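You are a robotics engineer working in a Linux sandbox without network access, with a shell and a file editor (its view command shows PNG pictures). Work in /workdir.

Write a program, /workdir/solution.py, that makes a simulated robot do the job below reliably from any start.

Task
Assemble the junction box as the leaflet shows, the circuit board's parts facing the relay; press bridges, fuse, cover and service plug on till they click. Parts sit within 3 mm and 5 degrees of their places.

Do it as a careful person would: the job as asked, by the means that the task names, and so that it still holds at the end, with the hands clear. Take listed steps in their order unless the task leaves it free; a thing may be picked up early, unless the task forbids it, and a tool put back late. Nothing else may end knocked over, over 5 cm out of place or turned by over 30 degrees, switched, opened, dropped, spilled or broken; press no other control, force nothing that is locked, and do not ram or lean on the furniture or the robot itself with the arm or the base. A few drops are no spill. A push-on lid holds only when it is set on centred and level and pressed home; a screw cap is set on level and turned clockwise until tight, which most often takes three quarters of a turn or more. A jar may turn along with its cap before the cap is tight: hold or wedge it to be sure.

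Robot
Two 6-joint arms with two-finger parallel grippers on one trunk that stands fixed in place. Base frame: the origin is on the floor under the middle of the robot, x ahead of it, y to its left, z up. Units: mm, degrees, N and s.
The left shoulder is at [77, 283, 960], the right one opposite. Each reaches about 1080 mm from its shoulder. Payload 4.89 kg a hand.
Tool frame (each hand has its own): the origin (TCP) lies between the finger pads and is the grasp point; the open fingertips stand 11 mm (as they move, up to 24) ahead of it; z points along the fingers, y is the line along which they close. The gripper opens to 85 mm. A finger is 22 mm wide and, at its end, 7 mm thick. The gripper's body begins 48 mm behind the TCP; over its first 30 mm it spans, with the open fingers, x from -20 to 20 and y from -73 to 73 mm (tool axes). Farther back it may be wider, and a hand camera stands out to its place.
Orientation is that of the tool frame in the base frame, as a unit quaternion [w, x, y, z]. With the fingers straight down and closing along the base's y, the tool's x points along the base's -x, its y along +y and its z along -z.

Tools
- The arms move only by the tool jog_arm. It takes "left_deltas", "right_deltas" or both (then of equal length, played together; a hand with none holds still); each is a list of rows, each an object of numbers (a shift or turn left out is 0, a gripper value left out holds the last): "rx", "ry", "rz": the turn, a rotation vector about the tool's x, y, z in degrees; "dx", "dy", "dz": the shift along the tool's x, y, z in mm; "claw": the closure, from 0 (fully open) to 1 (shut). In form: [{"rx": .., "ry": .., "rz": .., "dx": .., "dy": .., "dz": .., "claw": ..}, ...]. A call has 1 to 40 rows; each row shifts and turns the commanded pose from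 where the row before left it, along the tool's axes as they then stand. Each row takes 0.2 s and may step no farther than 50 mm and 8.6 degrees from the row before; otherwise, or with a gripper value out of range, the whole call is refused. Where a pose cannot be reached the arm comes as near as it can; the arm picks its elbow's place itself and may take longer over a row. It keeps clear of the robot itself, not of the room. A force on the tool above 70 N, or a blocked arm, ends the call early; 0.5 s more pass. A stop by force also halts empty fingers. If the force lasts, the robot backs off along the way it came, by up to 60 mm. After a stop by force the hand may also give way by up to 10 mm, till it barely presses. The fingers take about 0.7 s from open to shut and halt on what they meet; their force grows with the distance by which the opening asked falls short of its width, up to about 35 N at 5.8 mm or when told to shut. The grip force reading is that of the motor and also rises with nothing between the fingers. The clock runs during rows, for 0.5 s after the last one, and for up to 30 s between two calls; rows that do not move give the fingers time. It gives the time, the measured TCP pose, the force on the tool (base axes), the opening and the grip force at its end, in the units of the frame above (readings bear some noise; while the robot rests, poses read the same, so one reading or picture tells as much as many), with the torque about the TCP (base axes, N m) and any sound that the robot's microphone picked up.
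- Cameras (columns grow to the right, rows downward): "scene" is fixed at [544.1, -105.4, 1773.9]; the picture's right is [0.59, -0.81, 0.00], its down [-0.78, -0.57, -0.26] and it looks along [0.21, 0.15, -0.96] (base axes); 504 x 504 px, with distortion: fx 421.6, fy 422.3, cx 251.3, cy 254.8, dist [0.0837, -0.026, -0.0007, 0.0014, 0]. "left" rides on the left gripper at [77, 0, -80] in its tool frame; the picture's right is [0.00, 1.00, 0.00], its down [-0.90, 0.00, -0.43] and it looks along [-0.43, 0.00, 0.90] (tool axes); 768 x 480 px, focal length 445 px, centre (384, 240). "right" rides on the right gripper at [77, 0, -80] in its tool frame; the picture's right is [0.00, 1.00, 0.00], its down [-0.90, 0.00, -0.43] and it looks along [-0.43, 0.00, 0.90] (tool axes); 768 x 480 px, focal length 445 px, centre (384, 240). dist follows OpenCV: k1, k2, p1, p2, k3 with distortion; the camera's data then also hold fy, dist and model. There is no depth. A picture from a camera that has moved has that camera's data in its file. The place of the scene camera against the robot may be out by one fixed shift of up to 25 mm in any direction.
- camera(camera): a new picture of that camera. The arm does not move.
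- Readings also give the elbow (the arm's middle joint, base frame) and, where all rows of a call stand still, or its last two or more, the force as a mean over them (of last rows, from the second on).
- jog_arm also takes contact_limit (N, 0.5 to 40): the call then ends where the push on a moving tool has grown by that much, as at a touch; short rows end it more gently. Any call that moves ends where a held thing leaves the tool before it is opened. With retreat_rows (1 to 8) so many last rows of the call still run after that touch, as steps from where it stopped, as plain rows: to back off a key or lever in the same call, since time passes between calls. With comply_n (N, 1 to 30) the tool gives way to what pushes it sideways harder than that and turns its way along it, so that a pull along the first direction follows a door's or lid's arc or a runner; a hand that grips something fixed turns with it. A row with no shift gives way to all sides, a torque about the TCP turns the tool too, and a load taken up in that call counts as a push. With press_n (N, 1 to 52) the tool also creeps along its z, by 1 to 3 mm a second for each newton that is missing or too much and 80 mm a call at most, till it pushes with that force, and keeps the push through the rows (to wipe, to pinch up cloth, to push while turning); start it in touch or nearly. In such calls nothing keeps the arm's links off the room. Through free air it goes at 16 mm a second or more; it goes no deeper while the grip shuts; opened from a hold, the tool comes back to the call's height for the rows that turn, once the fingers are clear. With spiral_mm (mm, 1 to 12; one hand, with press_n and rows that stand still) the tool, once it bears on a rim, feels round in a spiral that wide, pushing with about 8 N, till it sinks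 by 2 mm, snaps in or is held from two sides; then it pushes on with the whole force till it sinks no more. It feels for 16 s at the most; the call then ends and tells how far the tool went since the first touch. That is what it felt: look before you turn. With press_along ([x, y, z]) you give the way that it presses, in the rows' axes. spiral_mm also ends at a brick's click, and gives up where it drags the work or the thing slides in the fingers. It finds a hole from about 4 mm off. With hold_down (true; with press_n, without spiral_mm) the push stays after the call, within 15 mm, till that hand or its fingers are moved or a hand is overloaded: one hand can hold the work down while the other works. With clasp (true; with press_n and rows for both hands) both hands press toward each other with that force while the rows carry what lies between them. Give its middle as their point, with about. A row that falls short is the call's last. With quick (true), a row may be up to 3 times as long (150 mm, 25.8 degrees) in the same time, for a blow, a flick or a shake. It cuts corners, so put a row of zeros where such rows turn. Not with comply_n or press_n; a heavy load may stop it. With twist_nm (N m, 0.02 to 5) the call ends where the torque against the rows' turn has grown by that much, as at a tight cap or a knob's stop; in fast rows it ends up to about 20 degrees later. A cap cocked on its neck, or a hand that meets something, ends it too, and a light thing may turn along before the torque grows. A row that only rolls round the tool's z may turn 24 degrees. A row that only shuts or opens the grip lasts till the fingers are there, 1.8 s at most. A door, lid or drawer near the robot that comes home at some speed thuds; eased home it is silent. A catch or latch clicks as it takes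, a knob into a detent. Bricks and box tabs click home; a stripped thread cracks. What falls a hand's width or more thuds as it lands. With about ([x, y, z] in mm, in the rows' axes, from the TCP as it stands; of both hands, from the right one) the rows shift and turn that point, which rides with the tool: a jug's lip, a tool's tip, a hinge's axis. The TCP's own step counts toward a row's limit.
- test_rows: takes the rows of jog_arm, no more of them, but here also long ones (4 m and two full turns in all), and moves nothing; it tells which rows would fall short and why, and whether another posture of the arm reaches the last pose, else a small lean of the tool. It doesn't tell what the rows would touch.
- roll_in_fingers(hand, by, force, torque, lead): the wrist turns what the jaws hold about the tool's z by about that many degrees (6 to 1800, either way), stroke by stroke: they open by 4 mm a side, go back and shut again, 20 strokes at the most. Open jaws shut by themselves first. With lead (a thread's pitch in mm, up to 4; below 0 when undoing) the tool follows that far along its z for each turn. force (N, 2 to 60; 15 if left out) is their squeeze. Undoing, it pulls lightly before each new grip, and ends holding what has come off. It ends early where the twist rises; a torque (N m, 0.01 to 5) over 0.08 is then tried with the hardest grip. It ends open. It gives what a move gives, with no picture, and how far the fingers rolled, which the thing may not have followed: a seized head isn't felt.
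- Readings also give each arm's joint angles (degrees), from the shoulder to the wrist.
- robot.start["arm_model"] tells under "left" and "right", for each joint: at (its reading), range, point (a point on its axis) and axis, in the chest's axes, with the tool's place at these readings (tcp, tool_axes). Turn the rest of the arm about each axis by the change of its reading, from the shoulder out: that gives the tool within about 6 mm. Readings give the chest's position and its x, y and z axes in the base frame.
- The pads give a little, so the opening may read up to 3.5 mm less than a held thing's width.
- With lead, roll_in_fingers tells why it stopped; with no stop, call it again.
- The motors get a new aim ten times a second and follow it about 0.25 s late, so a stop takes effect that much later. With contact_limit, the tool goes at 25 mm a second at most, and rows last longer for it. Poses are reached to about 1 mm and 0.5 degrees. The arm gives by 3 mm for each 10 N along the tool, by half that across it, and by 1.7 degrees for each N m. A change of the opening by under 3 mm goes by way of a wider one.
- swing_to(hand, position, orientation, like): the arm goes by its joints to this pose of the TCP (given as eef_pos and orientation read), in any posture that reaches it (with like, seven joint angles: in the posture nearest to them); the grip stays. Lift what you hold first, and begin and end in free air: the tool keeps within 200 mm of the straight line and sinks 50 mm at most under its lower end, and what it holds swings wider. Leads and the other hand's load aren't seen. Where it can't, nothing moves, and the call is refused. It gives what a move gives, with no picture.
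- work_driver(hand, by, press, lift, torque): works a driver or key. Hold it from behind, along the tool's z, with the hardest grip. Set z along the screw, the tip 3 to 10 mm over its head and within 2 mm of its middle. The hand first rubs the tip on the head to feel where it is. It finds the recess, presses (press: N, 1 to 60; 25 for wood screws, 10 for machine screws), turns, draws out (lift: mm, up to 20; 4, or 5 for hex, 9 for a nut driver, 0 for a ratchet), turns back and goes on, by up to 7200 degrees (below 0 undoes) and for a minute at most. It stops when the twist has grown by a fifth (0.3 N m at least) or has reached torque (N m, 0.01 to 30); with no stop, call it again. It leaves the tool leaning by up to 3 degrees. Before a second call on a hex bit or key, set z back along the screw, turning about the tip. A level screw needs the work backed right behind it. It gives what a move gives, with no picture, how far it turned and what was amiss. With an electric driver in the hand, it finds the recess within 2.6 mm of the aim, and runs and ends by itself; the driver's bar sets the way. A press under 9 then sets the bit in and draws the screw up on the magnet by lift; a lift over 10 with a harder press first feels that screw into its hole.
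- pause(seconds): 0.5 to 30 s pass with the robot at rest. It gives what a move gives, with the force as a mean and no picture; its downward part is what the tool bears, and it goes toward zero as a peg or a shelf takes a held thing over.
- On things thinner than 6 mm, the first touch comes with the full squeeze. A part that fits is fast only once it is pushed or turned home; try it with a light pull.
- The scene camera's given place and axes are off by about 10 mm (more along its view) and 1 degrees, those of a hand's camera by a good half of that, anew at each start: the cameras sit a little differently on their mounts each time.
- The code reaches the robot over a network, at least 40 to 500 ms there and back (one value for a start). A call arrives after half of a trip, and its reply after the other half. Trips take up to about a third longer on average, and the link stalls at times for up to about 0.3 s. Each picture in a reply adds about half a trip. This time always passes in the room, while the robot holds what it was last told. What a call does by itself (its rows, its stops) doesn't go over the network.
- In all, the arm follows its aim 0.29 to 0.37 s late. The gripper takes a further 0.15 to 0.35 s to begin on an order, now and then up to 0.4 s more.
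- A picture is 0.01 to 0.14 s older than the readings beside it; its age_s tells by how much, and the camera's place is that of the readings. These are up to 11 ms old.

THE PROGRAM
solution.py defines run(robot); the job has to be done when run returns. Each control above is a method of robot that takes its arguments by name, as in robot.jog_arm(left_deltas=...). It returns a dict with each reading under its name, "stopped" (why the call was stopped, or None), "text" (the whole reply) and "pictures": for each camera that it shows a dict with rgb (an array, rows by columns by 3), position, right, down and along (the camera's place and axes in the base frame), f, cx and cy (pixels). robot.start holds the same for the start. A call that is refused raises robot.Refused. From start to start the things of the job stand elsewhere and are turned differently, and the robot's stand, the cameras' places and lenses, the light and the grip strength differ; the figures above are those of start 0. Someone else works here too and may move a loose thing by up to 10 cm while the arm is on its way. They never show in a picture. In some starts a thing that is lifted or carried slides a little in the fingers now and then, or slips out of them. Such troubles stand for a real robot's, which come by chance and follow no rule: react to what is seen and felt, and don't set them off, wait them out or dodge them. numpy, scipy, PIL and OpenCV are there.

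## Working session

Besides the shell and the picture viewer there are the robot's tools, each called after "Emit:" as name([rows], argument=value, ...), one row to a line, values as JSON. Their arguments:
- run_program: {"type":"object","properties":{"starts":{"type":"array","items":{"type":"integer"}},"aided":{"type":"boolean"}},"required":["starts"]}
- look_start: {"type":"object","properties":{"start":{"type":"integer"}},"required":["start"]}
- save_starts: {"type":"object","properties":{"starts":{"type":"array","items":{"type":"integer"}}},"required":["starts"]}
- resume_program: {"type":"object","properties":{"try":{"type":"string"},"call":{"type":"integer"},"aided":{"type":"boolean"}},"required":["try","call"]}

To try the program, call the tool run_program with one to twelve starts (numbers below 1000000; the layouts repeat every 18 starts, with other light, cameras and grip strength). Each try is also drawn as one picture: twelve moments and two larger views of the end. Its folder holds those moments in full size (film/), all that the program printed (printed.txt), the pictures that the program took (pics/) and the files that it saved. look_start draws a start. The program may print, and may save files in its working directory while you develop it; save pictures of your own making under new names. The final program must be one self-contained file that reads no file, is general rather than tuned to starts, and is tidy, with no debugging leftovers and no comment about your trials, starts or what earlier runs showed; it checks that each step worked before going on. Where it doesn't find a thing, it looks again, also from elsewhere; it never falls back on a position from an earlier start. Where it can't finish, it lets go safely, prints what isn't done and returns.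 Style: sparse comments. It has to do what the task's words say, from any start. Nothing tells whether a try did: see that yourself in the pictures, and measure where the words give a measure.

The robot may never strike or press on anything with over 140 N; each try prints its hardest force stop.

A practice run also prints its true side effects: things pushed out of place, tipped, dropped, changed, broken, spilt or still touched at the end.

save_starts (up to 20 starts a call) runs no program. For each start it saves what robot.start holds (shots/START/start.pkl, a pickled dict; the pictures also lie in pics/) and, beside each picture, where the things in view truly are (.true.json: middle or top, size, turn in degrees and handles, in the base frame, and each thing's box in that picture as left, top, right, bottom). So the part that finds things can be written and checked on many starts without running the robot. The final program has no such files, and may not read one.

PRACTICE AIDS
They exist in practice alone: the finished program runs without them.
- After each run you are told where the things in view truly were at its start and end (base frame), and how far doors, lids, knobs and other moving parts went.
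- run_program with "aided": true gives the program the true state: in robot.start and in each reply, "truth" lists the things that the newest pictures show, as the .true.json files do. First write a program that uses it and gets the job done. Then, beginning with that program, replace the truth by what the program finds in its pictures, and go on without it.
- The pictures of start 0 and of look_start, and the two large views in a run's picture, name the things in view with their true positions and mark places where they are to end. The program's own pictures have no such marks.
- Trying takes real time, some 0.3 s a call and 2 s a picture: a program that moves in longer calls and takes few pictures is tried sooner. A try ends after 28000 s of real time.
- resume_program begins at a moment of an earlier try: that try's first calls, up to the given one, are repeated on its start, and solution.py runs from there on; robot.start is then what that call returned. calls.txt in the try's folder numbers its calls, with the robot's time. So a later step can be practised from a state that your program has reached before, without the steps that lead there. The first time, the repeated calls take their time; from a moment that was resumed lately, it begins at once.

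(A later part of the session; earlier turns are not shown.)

View /workdir/tmp/m0.png

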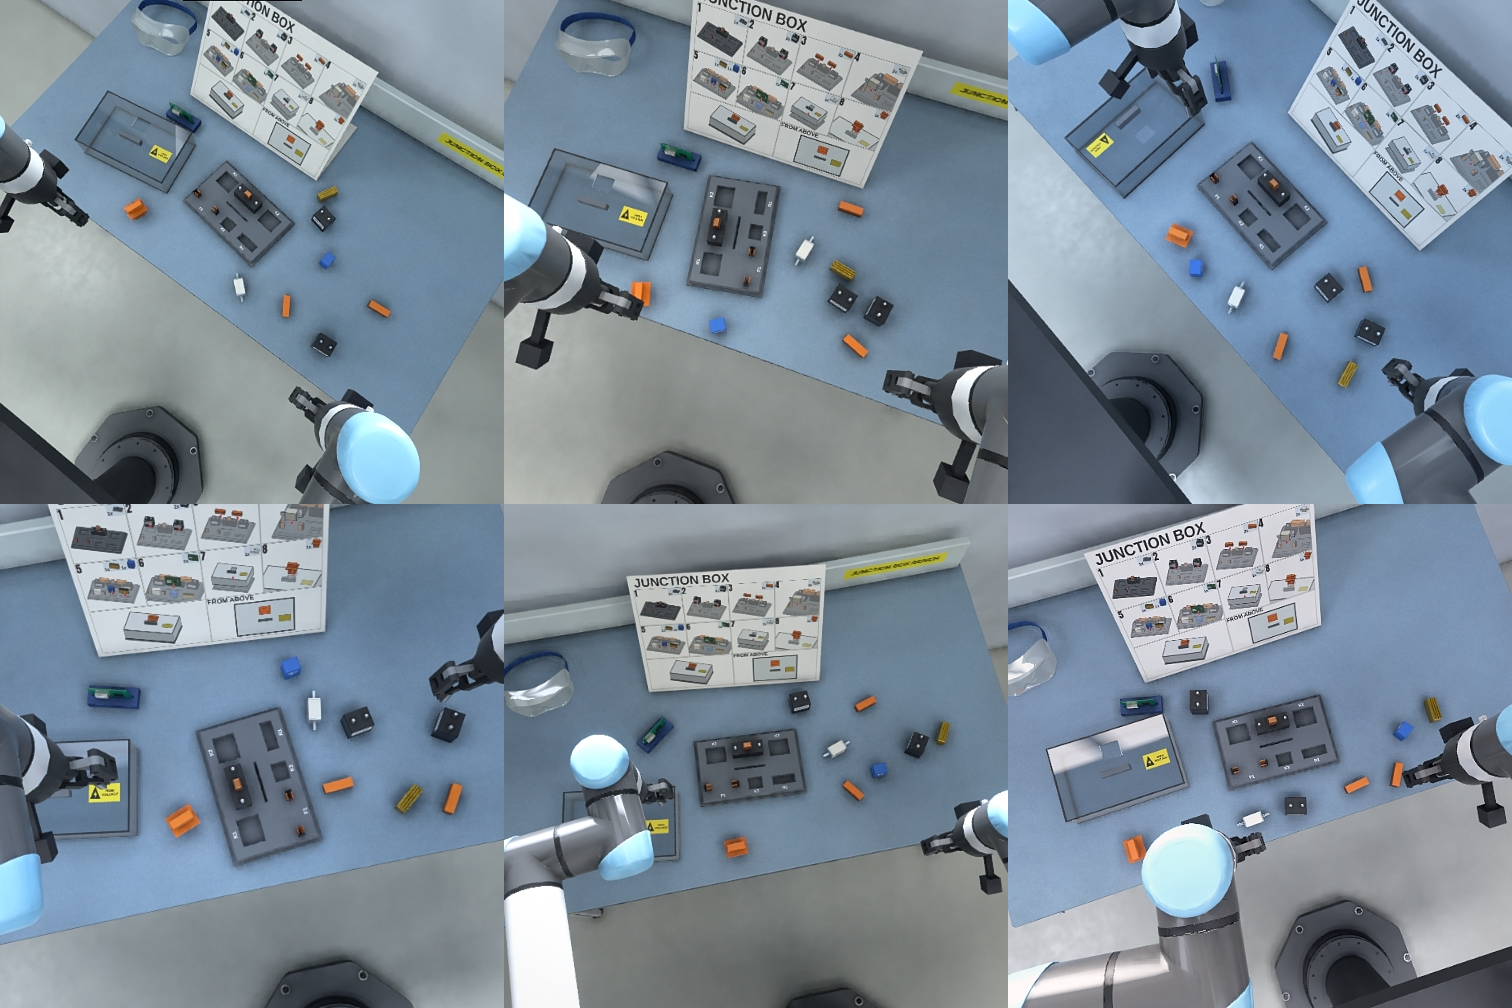

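View /workdir/tmp/m1.png

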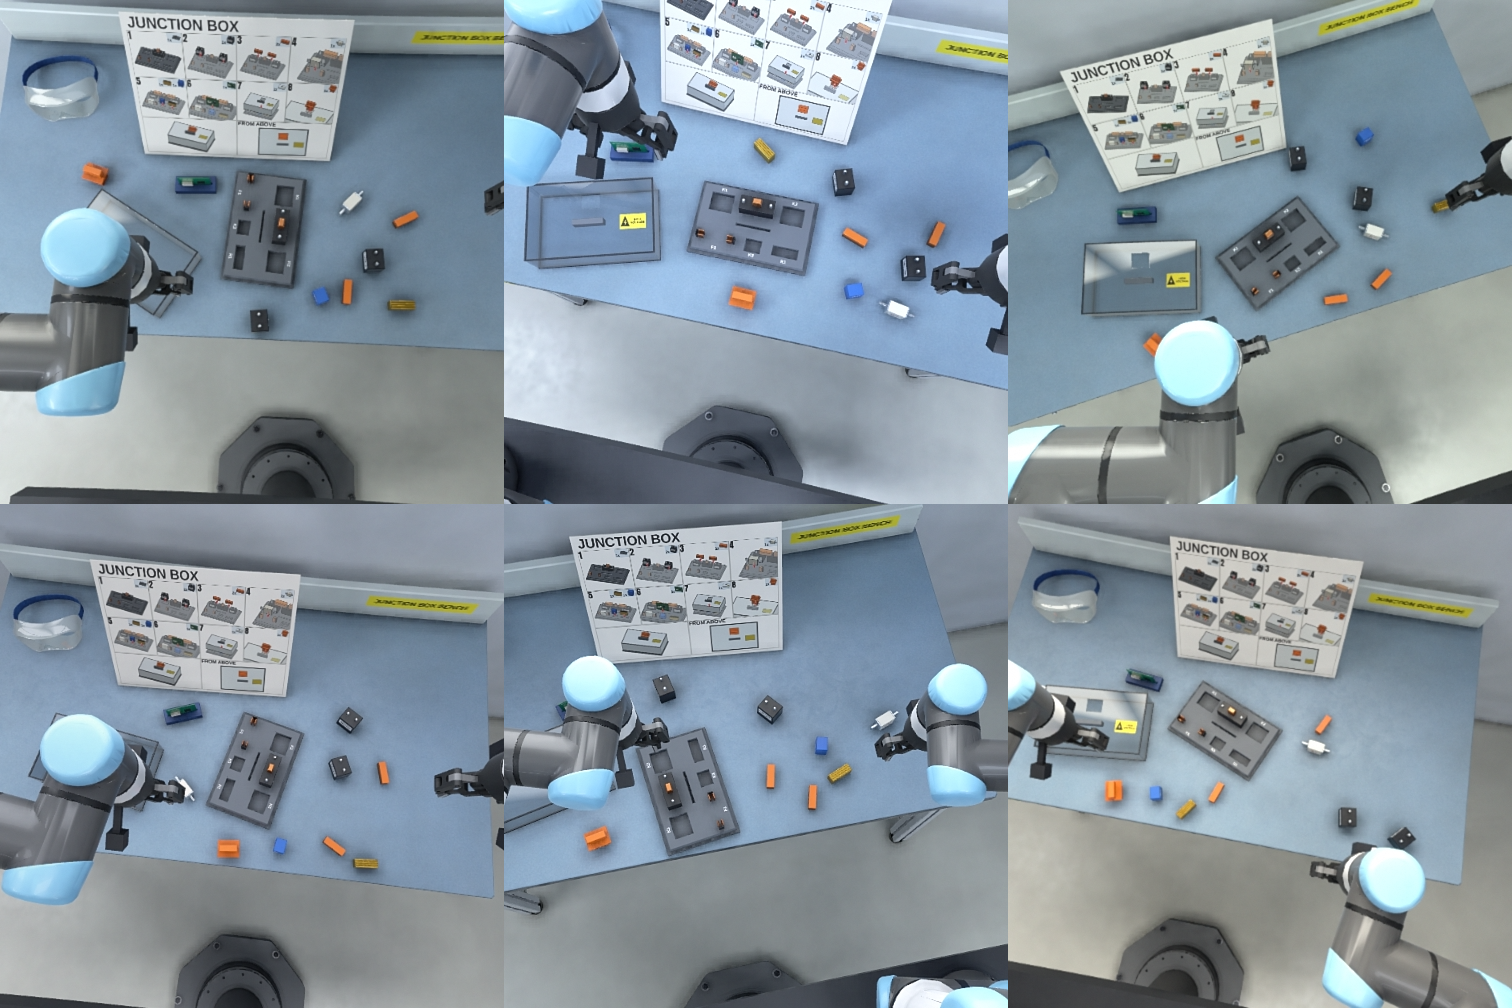

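View /workdir/tmp/m2.png

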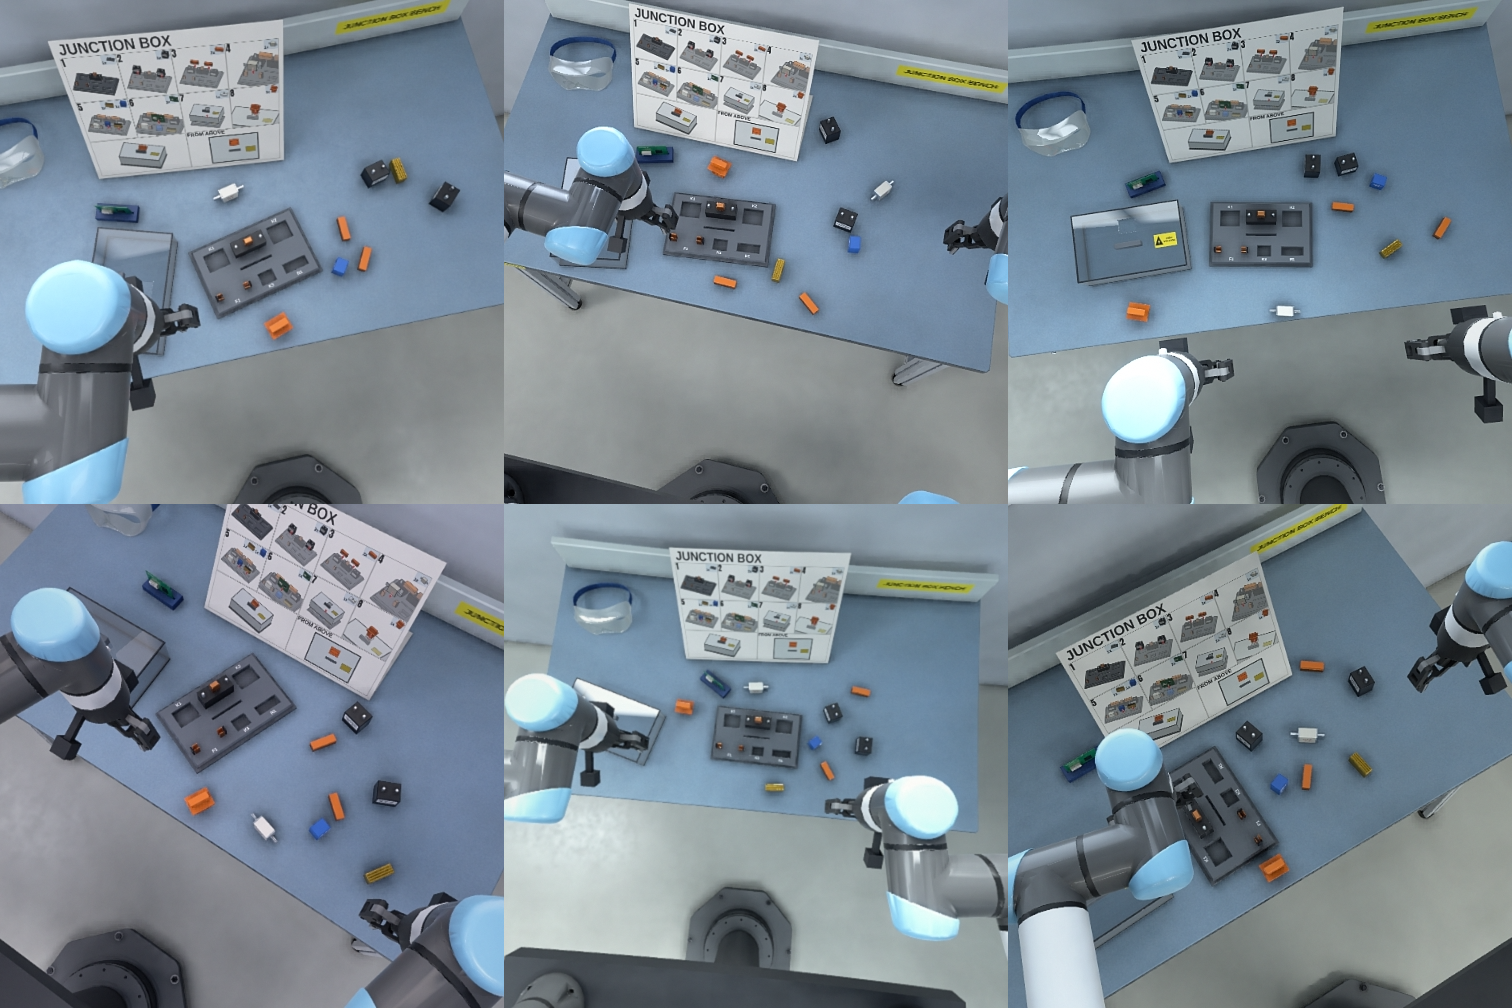

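Emit:
look_start(start=3)

```text
clock: 0.0
left_eef_pos: [621.3, 325.7, 1069.0]
left_orientation: [0.0, 0.0, 1.0, 0.0]
left_ft_force: [1.0, 0.8, 0.5]
left_wrist_torque: [0.0, -0.04, -0.04]
left_finger_gap: 85.2
left_grip_force: 0.0
left_joint angles: [-4.1, 9.1, 0.0, 91.0, 100.1, 90.0, -4.1]
left_elbow: [125.8, 417.8, 1380.5]
right_eef_pos: [666.1, -224.7, 987.0]
right_orientation: [0.0, 0.0, 1.0, 0.0]
right_ft_force: [0.4, 0.5, 0.5]
right_wrist_torque: [-0.03, 0.02, 0.01]
right_finger_gap: 85.4
right_grip_force: 0.0
right_joint angles: [5.7, 20.9, 0.0, 88.1, 109.1, 90.0, 5.7]
right_elbow: [211.7, -400.8, 1356.7]
chest position: [-0.1, -0.0, 960.0]
chest axes: [[1.0, 0.0, 0.0], [0.0, 1.0, 0.0], [0.0, 0.0, 1.0]]
pictures: runs/002_start3/pics/000_scene.png, runs/002_start3/pics/000_right.png, runs/002_start3/pics/000_left.png
```

View /workdir/runs/002_start3/pics/000_scene.png

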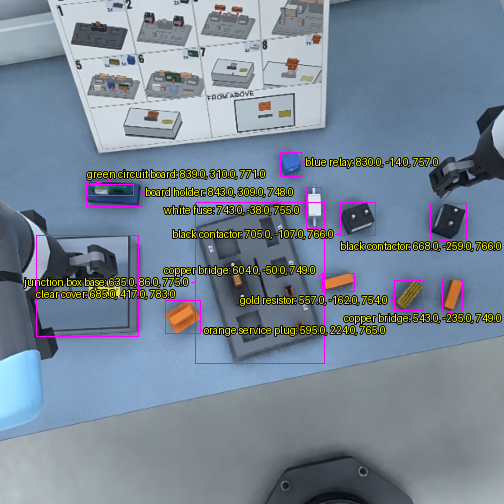

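View /workdir/runs/002_start3/pics/000_left.png

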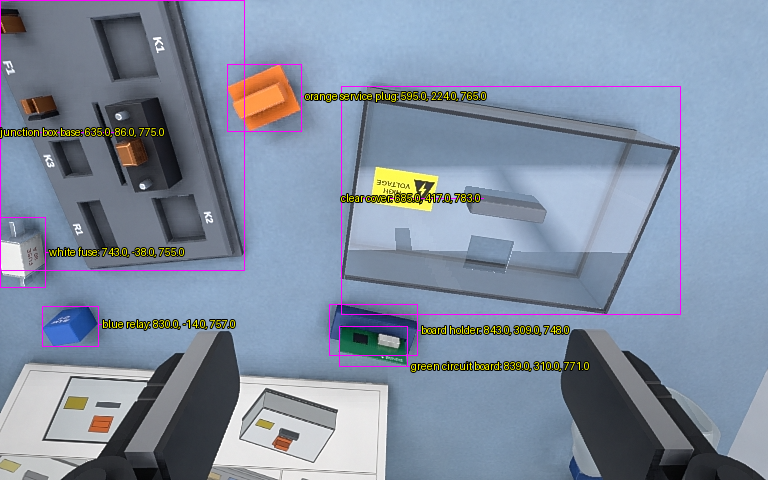

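```bash
cd /workdir; mkdir -p dev; cat > dev/explib.py <<'EOF'
import numpy as np, pickle, json
from scipy.spatial.transform import Rotation as Rot
CAMP=np.array([77.,0,-80])
def quat2R(q): return Rot.from_quat([q[1],q[2],q[3],q[0]]).as_matrix()
def R2quat(R):
    q=Rot.from_matrix(R).as_quat(); return [float(q[3]),float(q[0]),float(q[1]),float(q[2])]
def Rz(a): return Rot.from_euler('z',a,degrees=True).as_matrix()
def Ry(a): return Rot.from_euler('y',a,degrees=True).as_matrix()
def Rx(a): return Rot.from_euler('x',a,degrees=True).as_matrix()
DOWN=np.diag([-1.,1,-1])
def tool(yaw,tilt=0): return Rz(yaw)@Ry(-tilt)@DOWN
class X:
    def __init__(s,robot):
        s.r=robot; s.last=robot.start; s.n=0; s.truth={}
        s.note(robot.start)
    def note(s,r):
        s.last=r
        return r
    def pose(s,h): return np.array(s.last[h+'_eef_pos']),quat2R(s.last[h+'_orientation'])
    def rows(s,p0,R0,p,R,step=40,rstep=8,claw=None):
        rv=Rot.from_matrix(R0.T@R).as_rotvec(degrees=True)
        n=int(max(1,np.ceil(np.linalg.norm(p-p0)/step),np.ceil(np.linalg.norm(rv)/rstep)))
        out=[];Rc=R0
        for i in range(n):
            d=Rc.T@(p-p0)/n
            row=dict(dx=float(d[0]),dy=float(d[1]),dz=float(d[2]),rx=float(rv[0]/n),ry=float(rv[1]/n),rz=float(rv[2]/n))
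            if claw is not None: row['claw']=claw
            out.append(row); Rc=Rc@Rot.from_rotvec(rv/n,degrees=True).as_matrix()
        return out
    def jog(s,h,rows,**k):
        return s.note(s.r.jog_arm(**{h+'_deltas':rows},**k))
    def goto(s,h,p,R=None,step=40,claw=None,**k):
        p0,R0=s.pose(h); p=np.array(p,float)
        if R is None: R=R0
        rows=s.rows(p0,R0,p,R,step,claw=claw)
        for i in range(0,len(rows),40): r=s.jog(h,rows[i:i+40],**k)
        p1,R1=s.pose(h)
        print('goto',h,p.round(1),'err',(p1-p).round(1),Rot.from_matrix(R1@R.T).as_rotvec(degrees=True).round(2),'F',r[h+'_ft_force'],'t',r['clock'],r['stopped'],list(r.get('pictures',{})))
        return r
    def snap(s,cam,name):
        r=s.note(s.r.camera(camera=cam))
        pickle.dump(r,open(f'{name}.pkl','wb'))
        return r
    def view(s,h,target,dist,yaw,tilt,name):
        R=tool(yaw,tilt); al=R@np.array([-0.4292,0,0.9032])
        p=np.array(target,float)-al*dist-R@CAMP
        s.goto(h,p,R); return s.snap(h,name)
EOF
cat > dev/e1.py <<'EOF'
def run(robot):
    x=X(robot)
    print(robot.start.keys()); print(robot.start.get('truth'))
    x.goto('right',[560,-450,1070])
    x.goto('left',[600,100,1050])
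    c=np.array([917,-34,872.]); up=np.array([0.45,0,0.89])
    r=x.view('left',c+up*30,330,0,37,'leaf_all')
    print(r['text']); print(r.keys()); print(r.get('truth'))
    k=0
    for v in (75,-5):
        for u in (140,0,-140):
            x.view('left',c+up*v+np.array([0,u,0]),170,0,37,f'leaf_{k}');k+=1
    x.goto('left',[640,100,1000],tool(0))
    for yaw in (0,-90):
        x.view('left',[663+(20 if yaw==0 else 0),59+(0 if yaw==0 else -20),760],300,yaw,-25,f'base_{k}');k+=1
    r=x.goto('left',[640,100,1000],tool(0))
    print(r['text'])
    for i in range(3):
        r=x.jog('left',[{}]); print(r['left_eef_pos'],r['left_orientation'],r['clock'])
    for i in range(3):
        r=x.jog('left',[{'dx':0.5}]); print(r['left_eef_pos'],r['left_orientation'],r['clock'])
EOF
cat dev/explib.py dev/e1.py > solution.py
```

```text
(no output)
```

Emit:
run_program(starts=[17], aided=true)

```text
start 17: the program crashed; ended at 5 s after 4 calls; force stops 0; side effects: none; picture: runs/003_start17/film.png
truly, at the start (base frame, mm): junction box base middle [663.0, 59.0, 775.0], turned 2.0 degrees; black contactor middle [768.0, -87.0, 766.0], turned 18.0 degrees; black contactor middle [753.0, -360.0, 766.0], turned -3.0 degrees; blue relay middle [646.0, -87.0, 757.0], turned 113.0 degrees; gold resistor middle [597.0, -256.0, 754.0], turned 9.0 degrees; green circuit board middle [889.0, 240.0, 771.0], turned -88.0 degrees; white fuse middle [709.0, -196.0, 755.0], turned -123.0 degrees; copper bridge middle [844.0, -292.0, 749.0], turned -126.0 degrees; copper bridge middle [631.0, -146.0, 749.0], turned -38.0 degrees; clear cover middle [628.0, 336.0, 783.0], turned -87.0 degrees; orange service plug middle [501.0, 12.0, 765.0], turned 89.0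 degrees; board holder middle [894.0, 240.0, 748.0], turned -88.0 degrees; leaflet middle [944.0, -34.0, 873.0], turned -89.0 degrees
truly, at the end (base frame, mm): junction box base middle [663.0, 59.0, 775.0], turned 2.0 degrees; black contactor middle [768.0, -87.0, 766.0], turned 18.0 degrees; black contactor middle [753.0, -360.0, 766.0], turned -3.0 degrees; blue relay middle [646.0, -87.0, 757.0], turned 113.0 degrees; gold resistor middle [597.0, -256.0, 754.0], turned 9.0 degrees; green circuit board middle [889.0, 240.0, 771.0], turned -88.0 degrees; white fuse middle [709.0, -196.0, 755.0], turned -123.0 degrees; copper bridge middle [844.0, -292.0, 749.0], turned -126.0 degrees; copper bridge middle [631.0, -146.0, 749.0], turned -38.0 degrees; clear cover middle [628.0, 336.0, 783.0], turned -87.0 degrees; orange service plug middle [501.0, 12.0, 765.0], turned 89.0 degrees; leaflet middle [944.0, -34.0, 873.0], turned -89.0 degrees; board holder middle [894.0, 240.0, 748.0], turned -88.0 degrees
.0], 'size': [44.0, 36.0, 53.0], 'yaw': 18.0, 'tilt': 0, 'foot_top_z': [740.0, 793.0]}, {'name': 'black contactor', 'centre': [753.0, -360.0, 766.0], 'size': [44.0, 36.0, 53.0], 'yaw': -3.0, 'tilt': 0, 'foot_top_z': [740.0, 793.0]}, {'name': 'blue relay', 'centre': [646.0, -87.0, 757.0], 'size': [30.0, 24.0, 34.0], 'yaw': 113.0, 'tilt': 0, 'foot_top_z': [740.0, 774.0]}, {'name': 'gold resistor', 'centre': [597.0, -256.0, 754.0], 'size': [50.0, 18.0, 28.0], 'yaw': 9.0, 'tilt': 0, 'foot_top_z': [740.0, 768.0]}, {'name': 'green circuit board', 'centre': [889.0, 240.0, 771.0], 'size': [70.0, 8.0, 55.0], 'yaw': -88.0, 'tilt': 3, 'foot_top_z': [744.0, 799.0]}, {'name': 'white fuse', 'centre': [709.0, -196.0, 755.0], 'size': [72.0, 22.0, 30.0], 'yaw': -123.0, 'tilt':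 0, 'foot_top_z': [740.0, 770.0]}, {'name': 'copper bridge', 'centre': [844.0, -292.0, 749.0], 'size': [51.0, 16.0, 19.0], 'yaw': -126.0, 'tilt': 0, 'foot_top_z': [740.0, 759.0]}, {'name': 'copper bridge', 'centre': [631.0, -146.0, 749.0], 'size': [51.0, 16.0, 19.0], 'yaw': -38.0, 'tilt': 0, 'foot_top_z': [740.0, 759.0]}, {'name': 'clear cover', 'centre': [628.0, 336.0, 783.0], 'size': [245.0, 155.0, 87.0], 'yaw': -87.0, 'tilt': 0, 'foot_top_z': [740.0, 827.0]}, {'name': 'orange service plug', 'centre': [501.0, 12.0, 765.0], 'size': [48.0, 38.0, 50.0], 'yaw': 89.0, 'tilt': 0, 'foot_top_z': [740.0, 790.0]}, {'name': 'leaflet', 'centre': [944.0, -34.0, 873.0], 'size': [420.0, 193.0, 265.0], 'yaw': -89.0, 'tilt': 0, 'foot_top_z': [740.0, 1005.0]}, {'name': 'board holder', 'centre': [894.0, 240.0, 748.0], 'size': [90.0, 36.0, 16.0], 'yaw': -88.0, 'tilt': 0, 'foot_top_z': [740.0, 756.0]}]
Traceback (most recent call last):
  File "solution.py", line 59, in run
    x.view('left',c+up*v+np.array([0,u,0]),170,0,37,f'leaf_{k}');k+=1
    ~~~~~~^^^^^^^^^^^^^^^^^^^^^^^^^^^^^^^^^^^^^^^^^^^^^^^^^^^^^^
  File "solution.py", line 47, in view
    s.goto(h,p,R); return s.snap(h,name)
    ~~~~~~^^^^^^^
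  File "solution.py", line 33, in goto
    p0,R0=s.pose(h); p=np.array(p,float)
          ~~~~~~^^^
  File "solution.py", line 19, in pose
    def pose(s,h): return np.array(s.last[h+'_eef_pos']),quat2R(s.last[h+'_orientation'])
                                   ~~~~~~^^^^^^^^^^^^^^
KeyError: 'left_eef_pos'
```

```bash
cd /workdir; ls runs/003_start17 runs/003_start17/*/; grep -v "^\[{" runs/003_start17/printed.txt | cut -c1-400 | head -30; cat runs/003_start17/calls.txt | cut -c1-200
python3 - <<'EOF'
s=open('dev/explib.py').read()
s=s.replace("s.last=robot.start;","s.last=dict(robot.start);").replace("        s.last=r\n","        s.last.update(r)\n").replace("pickle.dump(r,open","pickle.dump(dict(s.last),open")
open('dev/explib.py','w').write(s)
s=open('dev/e1.py').read()
s=s.replace("; print(robot.start.get('truth'))","").replace("; print(r.get('truth'))","")
open('dev/e1.py','w').write(s)
EOF
cat dev/explib.py dev/e1.py > solution.py
```

```text
runs/003_start17:
calls.txt
film
film.png
leaf_all.pkl
pics
printed.txt
solution.py

runs/003_start17/film/:
00_0s.png
01_0s.png
02_0s.png
03_0s.png
04_0s.png
05_0s.png
06_5s.png
07_5s.png
08_5s.png
09_5s.png
10_5s.png
11_5s.png

runs/003_start17/pics/:
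000_left.json
000_left.png
000_right.json
000_right.png
000_scene.json
000_scene.png
004_left.json
004_left.png
dict_keys(['stopped', 'text', 'clock', 'left_eef_pos', 'left_orientation', 'left_ft_force', 'left_wrist_torque', 'left_finger_gap', 'left_grip_force', 'left_joint angles', 'left_elbow', 'right_eef_pos', 'right_orientation', 'right_ft_force', 'right_wrist_torque', 'right_finger_gap', 'right_grip_force', 'right_joint angles', 'right_elbow', 'chest position', 'chest axes', 'truth', 'pictures', 'arm_m
goto right [ 560. -450. 1070.] err [ 0.1 -0.8  2.7] [ 0.23 -0.11  0.  ] F [-0.2, -0.1, -0.3] t 1.3 None []
goto left [ 600.  100. 1050.] err [-0.2  0.2  0. ] [0.11 0.   0.  ] F [-0.5, -0.1, -0.2] t 2.4 None []
goto left [ 747.7  -34.  1033.9] err [ 1.   0.2 -2. ] [0.04 0.28 0.25] F [-0.6, -0.8, -0.5] t 4.4 None []
taken
dict_keys(['stopped', 'text', 'taken', 'truth', 'pictures'])
Traceback (most recent call last):
  File "solution.py", line 59, in run
    x.view('left',c+up*v+np.array([0,u,0]),170,0,37,f'leaf_{k}');k+=1
    ~~~~~~^^^^^^^^^^^^^^^^^^^^^^^^^^^^^^^^^^^^^^^^^^^^^^^^^^^^^^
  File "solution.py", line 47, in view
    s.goto(h,p,R); return s.snap(h,name)
    ~~~~~~^^^^^^^
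  File "solution.py", line 33, in goto
    p0,R0=s.pose(h); p=np.array(p,float)
          ~~~~~~^^^
  File "solution.py", line 19, in pose
    def pose(s,h): return np.array(s.last[h+'_eef_pos']),quat2R(s.last[h+'_orientation'])
                                   ~~~~~~^^^^^^^^^^^^^^
KeyError: 'left_eef_pos'
1 1.3 s jog_arm
2 2.4 s jog_arm
3 4.4 s jog_arm
4 4.5 s camera
```

Emit:
run_program(starts=[17], aided=true)

```text
start 17: the program ran to its end; ended at 36 s after 28 calls; force stops 0; side effects: none; picture: runs/004_start17/film.png
truly, at the start (base frame, mm): junction box base middle [663.0, 59.0, 775.0], turned 2.0 degrees; black contactor middle [768.0, -87.0, 766.0], turned 18.0 degrees; black contactor middle [753.0, -360.0, 766.0], turned -3.0 degrees; blue relay middle [646.0, -87.0, 757.0], turned 113.0 degrees; gold resistor middle [597.0, -256.0, 754.0], turned 9.0 degrees; green circuit board middle [889.0, 240.0, 771.0], turned -88.0 degrees; white fuse middle [709.0, -196.0, 755.0], turned -123.0 degrees; copper bridge middle [844.0, -292.0, 749.0], turned -126.0 degrees; copper bridge middle [631.0, -146.0, 749.0], turned -38.0 degrees; clear cover middle [628.0, 336.0, 783.0], turned -87.0 degrees; orange service plug middle [501.0, 12.0, 765.0], turned 89.0 degrees; board holder middle [894.0, 240.0, 748.0], turned -88.0 degrees; leaflet middle [944.0, -34.0, 873.0], turned -89.0 degrees
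truly, at the end (base frame, mm): junction box base middle [663.0, 59.0, 775.0], turned 2.0 degrees; black contactor middle [768.0, -87.0, 766.0], turned 18.0 degrees; black contactor middle [753.0, -360.0, 766.0], turned -3.0 degrees; blue relay middle [646.0, -87.0, 757.0], turned 113.0 degrees; gold resistor middle [597.0, -256.0, 754.0], turned 9.0 degrees; green circuit board middle [889.0, 240.0, 771.0], turned -88.0 degrees; white fuse middle [709.0, -196.0, 755.0], turned -123.0 degrees; copper bridge middle [844.0, -292.0, 749.0], turned -126.0 degrees; copper bridge middle [631.0, -146.0, 749.0], turned -38.0 degrees; clear cover middle [628.0, 336.0, 783.0], turned -87.0 degrees; orange service plug middle [501.0, 12.0, 765.0], turned 89.0 degrees; leaflet middle [944.0, -34.0, 873.0], turned -89.0 degrees; board holder middle [894.0, 240.0, 748.0], turned -88.0 degrees
 [-0.1 -0.3  3.5] [ 0.23 -0.11  0.  ] F [-0.3, 0.0, -0.3] t 1.3 None []
goto left [ 600.  100. 1050.] err [-0.4 -0.5  0.2] [0.11 0.   0.  ] F [-0.5, -0.1, -0.2] t 2.5 None []
goto left [ 747.7  -34.  1033.9] err [ 1.1  0.5 -2.3] [-0.18  0.17  0.18] F [-0.4, -0.2, -0.3] t 4.4 None []
taken
dict_keys(['stopped', 'text', 'taken', 'truth', 'pictures'])
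goto left [909.7 106.  999.9] err [-2.1  0.5  1.7] [ 0.   -0.34 -0.36] F [-0.6, 0.3, 0.5] t 6.5 None []
goto left [909.7 -34.  999.9] err [ 1.1 -2.3  1.5] [0.11 0.17 0.04] F [-1.2, 0.2, 0.0] t 9.0 None []
goto left [ 909.7 -174.   999.9] err [-1.  47.3  0.8] [-0.04  0.02  0.11] F [-0.1, 0.3, -0.5] t 10.6 None []
goto left [873.7 106.  928.7] err [ 1.3  0.4 -2.3] [-0.15 -0.09  0.07] F [0.0, -0.9, -0.1] t 13.8 None []
goto left [873.7 -34.  928.7] err [3.1 0.4 0.1] [ 0.07  0.02 -0.22] F [0.7, -0.3, 0.2] t 16.5 None []
goto left [ 873.7 -174.   928.7] err [-1.4 -0.4 -0.2] [ 0.14  0.06 -0.07] F [-0.5, 0.2, 0.3] t 18.2 None []
goto left [ 640.  100. 1000.] err [-3.  -5.1 -0.1] [-0.11 -0.11  0.11] F [-0.2, -0.8, -0.2] t 21.9 None []
goto left [716.8  59.  954.9] err [ 0.  -0.9 -0. ] [-0.14 -0.04 -0.09] F [-0.1, 0.8, -0.5] t 23.4 None []
goto left [663.    5.2 954.9] err [ 2.2  3.3 -0.1] [0.32 0.32 0.07] F [-0.1, 0.3, 0.0] t 26.7 None []
goto left [ 640.  100. 1000.] err [-1.5  0.8 -0.6] [-0.11 -0.46  0.11] F [0.6, -0.1, -0.1] t 30.0 None []
clock: 30.0
left_eef_pos: [638.5, 100.8, 999.4]
left_orientation: [0.004, -0.001, 1.0, -0.001]
left_ft_force: [0.6, -0.1, -0.1]
left_wrist_torque: [-0.03, 0.02, -0.02]
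left_finger_gap: 85.1
left_grip_force: 0.0
left_joint angles: [17.2, 23.4, 0.0, 82.9, 106.8, 90.0, 17.3]
left_elbow: [220.4, 363.2, 1350.7]
right_eef_pos: [560.5, -450.3, 1072.8]
right_orientation: [0.001, 0.0, 1.0, -0.002]
right_ft_force: [-0.1, 0.5, -0.5]
right_wrist_torque: [0.03, 0.0, 0.01]
right_finger_gap: 85.2
right_grip_force: 0.1
right_joint angles: [-18.9, -0.4, 0.0, 100.7, 100.5, 90.1, -19.0]
right_elbow: [60.9, -410.5, 1385.1]
left joints allow a turn about the tool's z of: [190.0, -150.0]
chest position: [0.0, 0.2, 960.0]
chest axes: [[1.0, 0.0001, 0.0], [-0.0001, 1.0, 0.0], [0.0, 0.0, 1.0]]
[638.5, 100.8, 999.4] [0.003, 0.0, 1.0, -0.002] 31.8
[638.5, 100.8, 999.4] [0.003, 0.0, 1.0, -0.002] 32.7
[638.5, 100.8, 999.4] [0.003, 0.0, 1.0, -0.002] 33.6
[638.5, 100.8, 999.4] [0.003, 0.0, 1.0, -0.002] 34.5
[638.5, 100.8, 999.4] [0.003, 0.0, 1.0, -0.002] 35.5
[637.2, 100.3, 999.2] [0.003, 0.0, 1.0, -0.002] 36.4
```

```bash
cd /workdir; cat > dev/mont.py <<'EOF'
import sys,pickle,cv2,numpy as np
def load(f):
    if f.endswith('.pkl'):
        r=pickle.load(open(f,'rb')); return list(r['pictures'].values())[0]['rgb'][:,:,::-1].copy()
    return cv2.imread(f)
if __name__=='__main__':
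    out,cols,scale,rot=sys.argv[1],int(sys.argv[2]),float(sys.argv[3]),int(sys.argv[4])
    ims=[load(f) for f in sys.argv[5:]]
    ims=[cv2.resize(np.ascontiguousarray(i[::-1,::-1] if rot else i),None,fx=scale,fy=scale,interpolation=cv2.INTER_CUBIC if scale>1 else cv2.INTER_AREA) for i in ims]
    while len(ims)%cols: ims.append(ims[0]*0)
    cv2.imwrite(out,np.vstack([np.hstack(ims[i:i+cols]) for i in range(0,len(ims),cols)]))
EOF
R=runs/004_start17; python3 dev/mont.py tmp/a.png 2 1 1 $R/leaf_{0,1,2,3,4,5}.pkl;  python3 dev/mont.py tmp/b.png 1 2 1 $R/leaf_all.pkl
```

```text
(no output)
```

View /workdir/tmp/a.png

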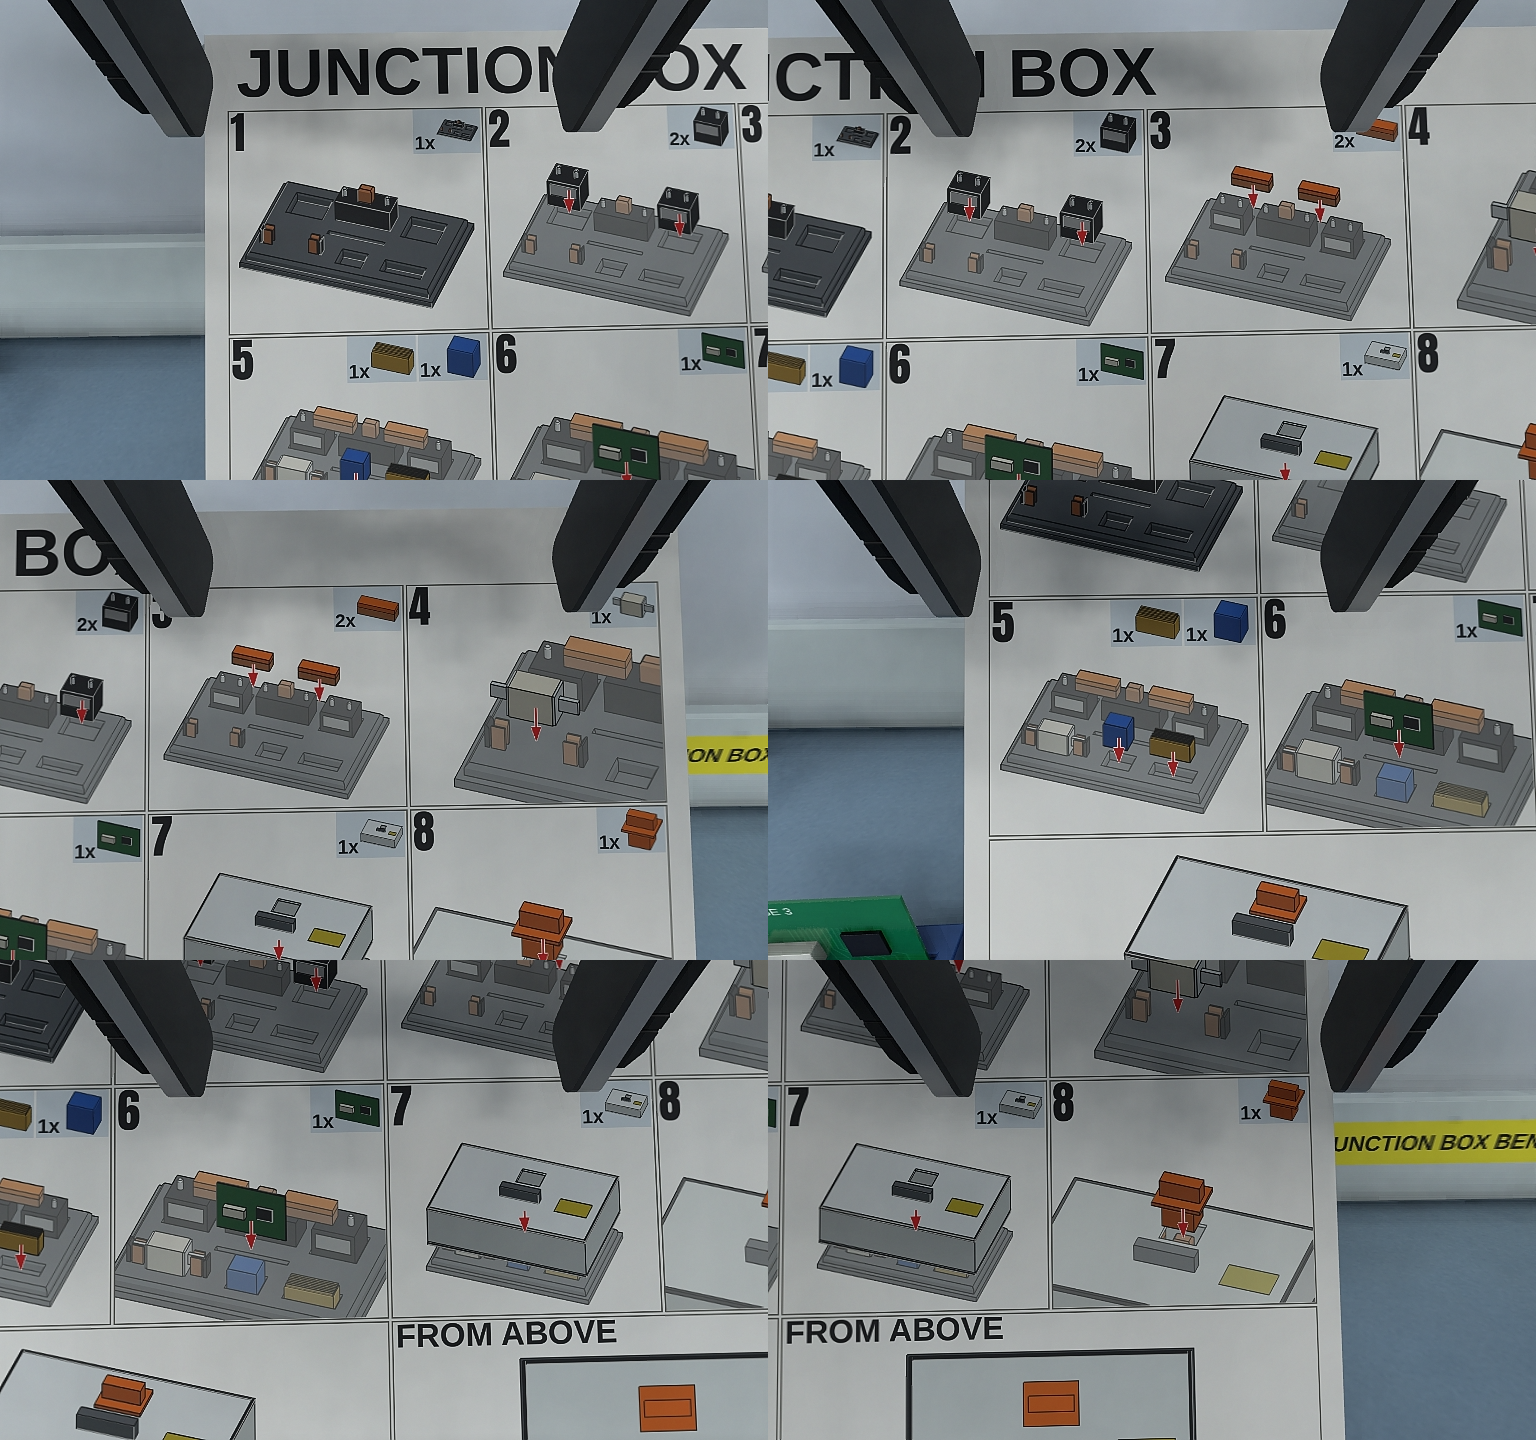

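```bash
cd /workdir; R=runs/004_start17; python3 dev/mont.py tmp/a.png 1 1.6 1 $R/base_{6,7}.pkl
```

```text
(no output)
```

View /workdir/tmp/a.png

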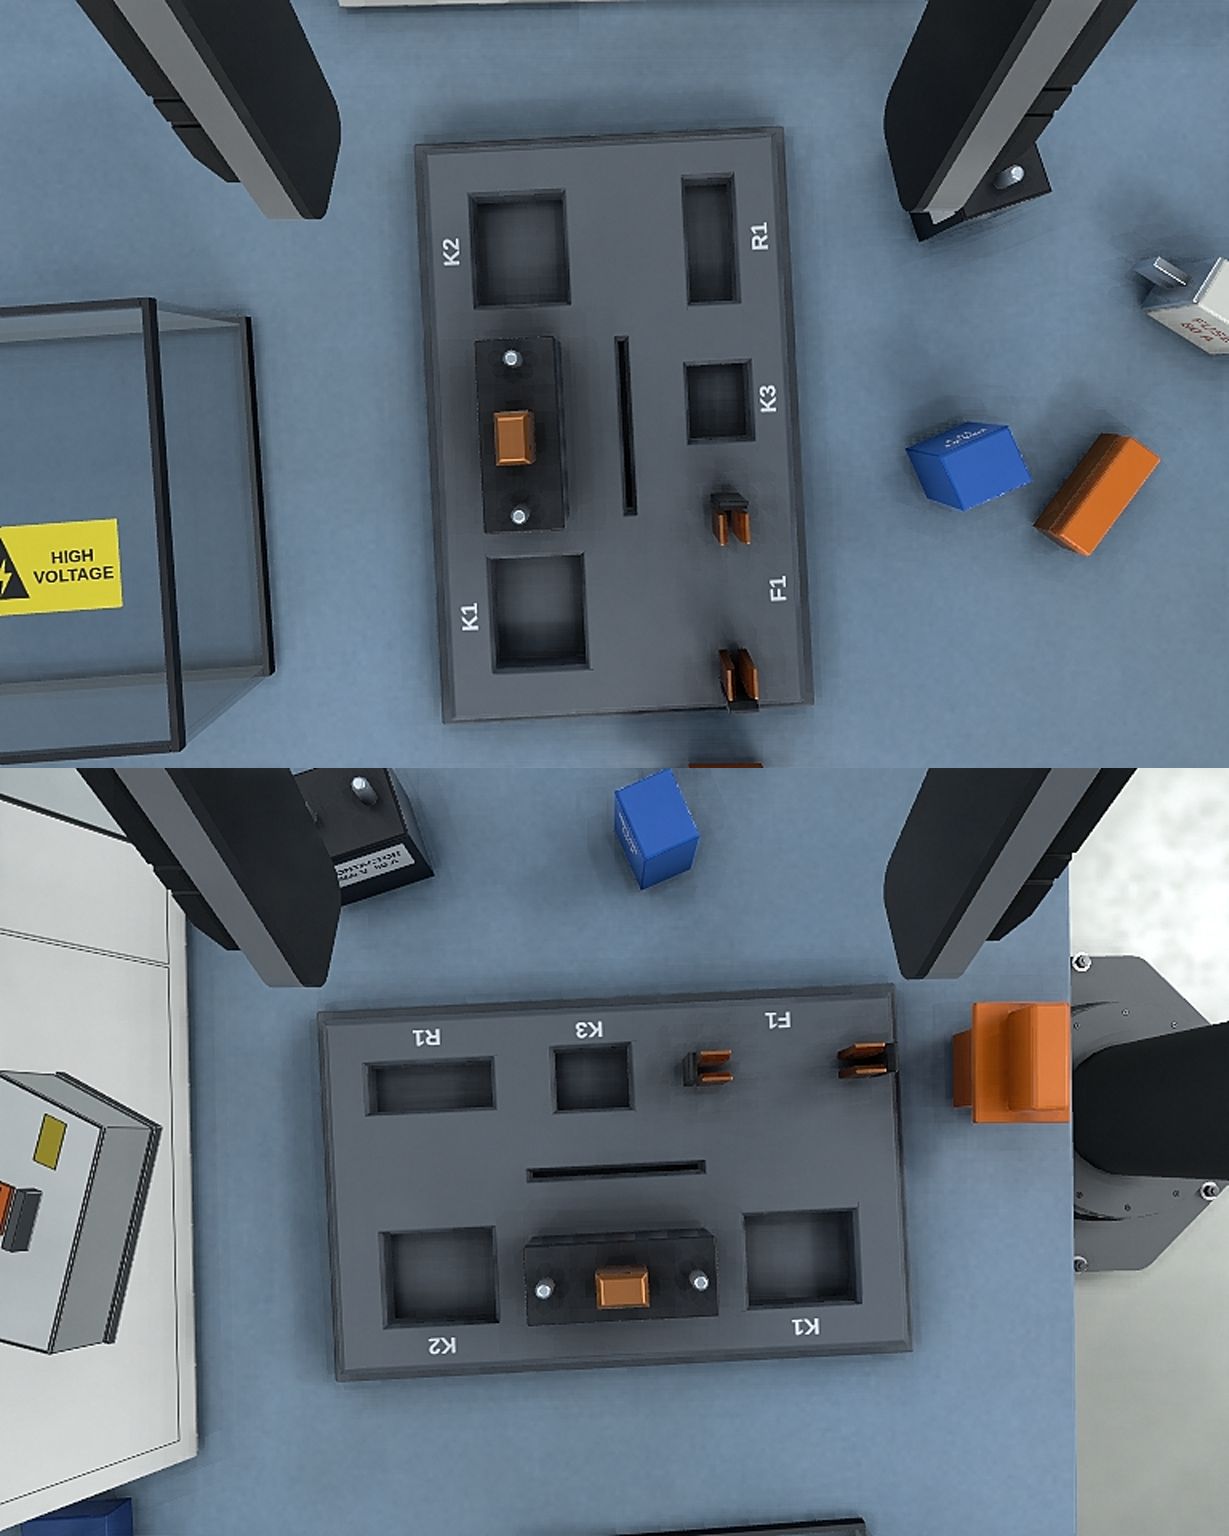

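```bash
cd /workdir; cat > dev/e2.py <<'EOF'
def run(robot):
    x=X(robot); h='right'
    cp,cR=x.pose(h)
    def mv(d,n,extra=0,rz=0,**k):
        nonlocal cp,cR
        R=Rz(rz)@cR
        rows=[]
        if n: 
            rows=x.rows(cp,cR,cp+d,R,step=max(np.linalg.norm(d)/n+1e-6,1e-3))
        rows+=[{}]*extra
        t0=x.last['clock']
        r=x.jog(h,rows,**k); cp=cp+d; cR=R
        p,Rm=x.pose(h)
        print(np.array(d),n,extra,rz,list(k),'e',(p-cp).round(1),Rot.from_matrix(Rm@cR.T).as_rotvec(degrees=True).round(2),'dt',round(r['clock']-t0,1),r['stopped'] or '')
    A=np.array
    mv(A([100,100,-100.]),4); mv(A([0,0,0.]),0,3)
    mv(A([0,100,0.]),3); mv(A([0,0,0.]),0,3)
    mv(A([0,-100,0.]),10);mv(A([0,100,0.]),10)
    mv(A([-100,0,0.]),10);mv(A([100,0,0.]),10)
    mv(A([0,0,-50.]),10);mv(A([0,0,50.]),10)
    for d in (1,1,1,1,-1,-1,-1,-1,-1): mv(A([d*0.5,0,0]),1)
    for d in (1,1,1,1,-1,-1,-1,-1,-1): mv(A([0,d*0.5,0]),1)
    for d in (1,1,1,-1,-1,-1): mv(A([0,0,d*3.]),1)
    for d in (1,1,1,-1,-1,-1): mv(A([0,0,0.]),1,rz=d*0.5)
    mv(A([0,0,-20.]),10,contact_limit=10);mv(A([0,0,20.]),2);mv(A([0,0,-20.]),4,contact_limit=10)
    for c in (0.1,0.3,0.5,0.6,0.7,0.8,0.9,1.0,0.5):
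        t0=x.last['clock']; r=x.jog(h,[{'claw':c}]); print(c,r[h+'_finger_gap'],r[h+'_grip_force'],round(r['clock']-t0,1),r[h+'_eef_pos'])
EOF
cat dev/explib.py dev/e2.py > solution.py
```

```text
(no output)
```

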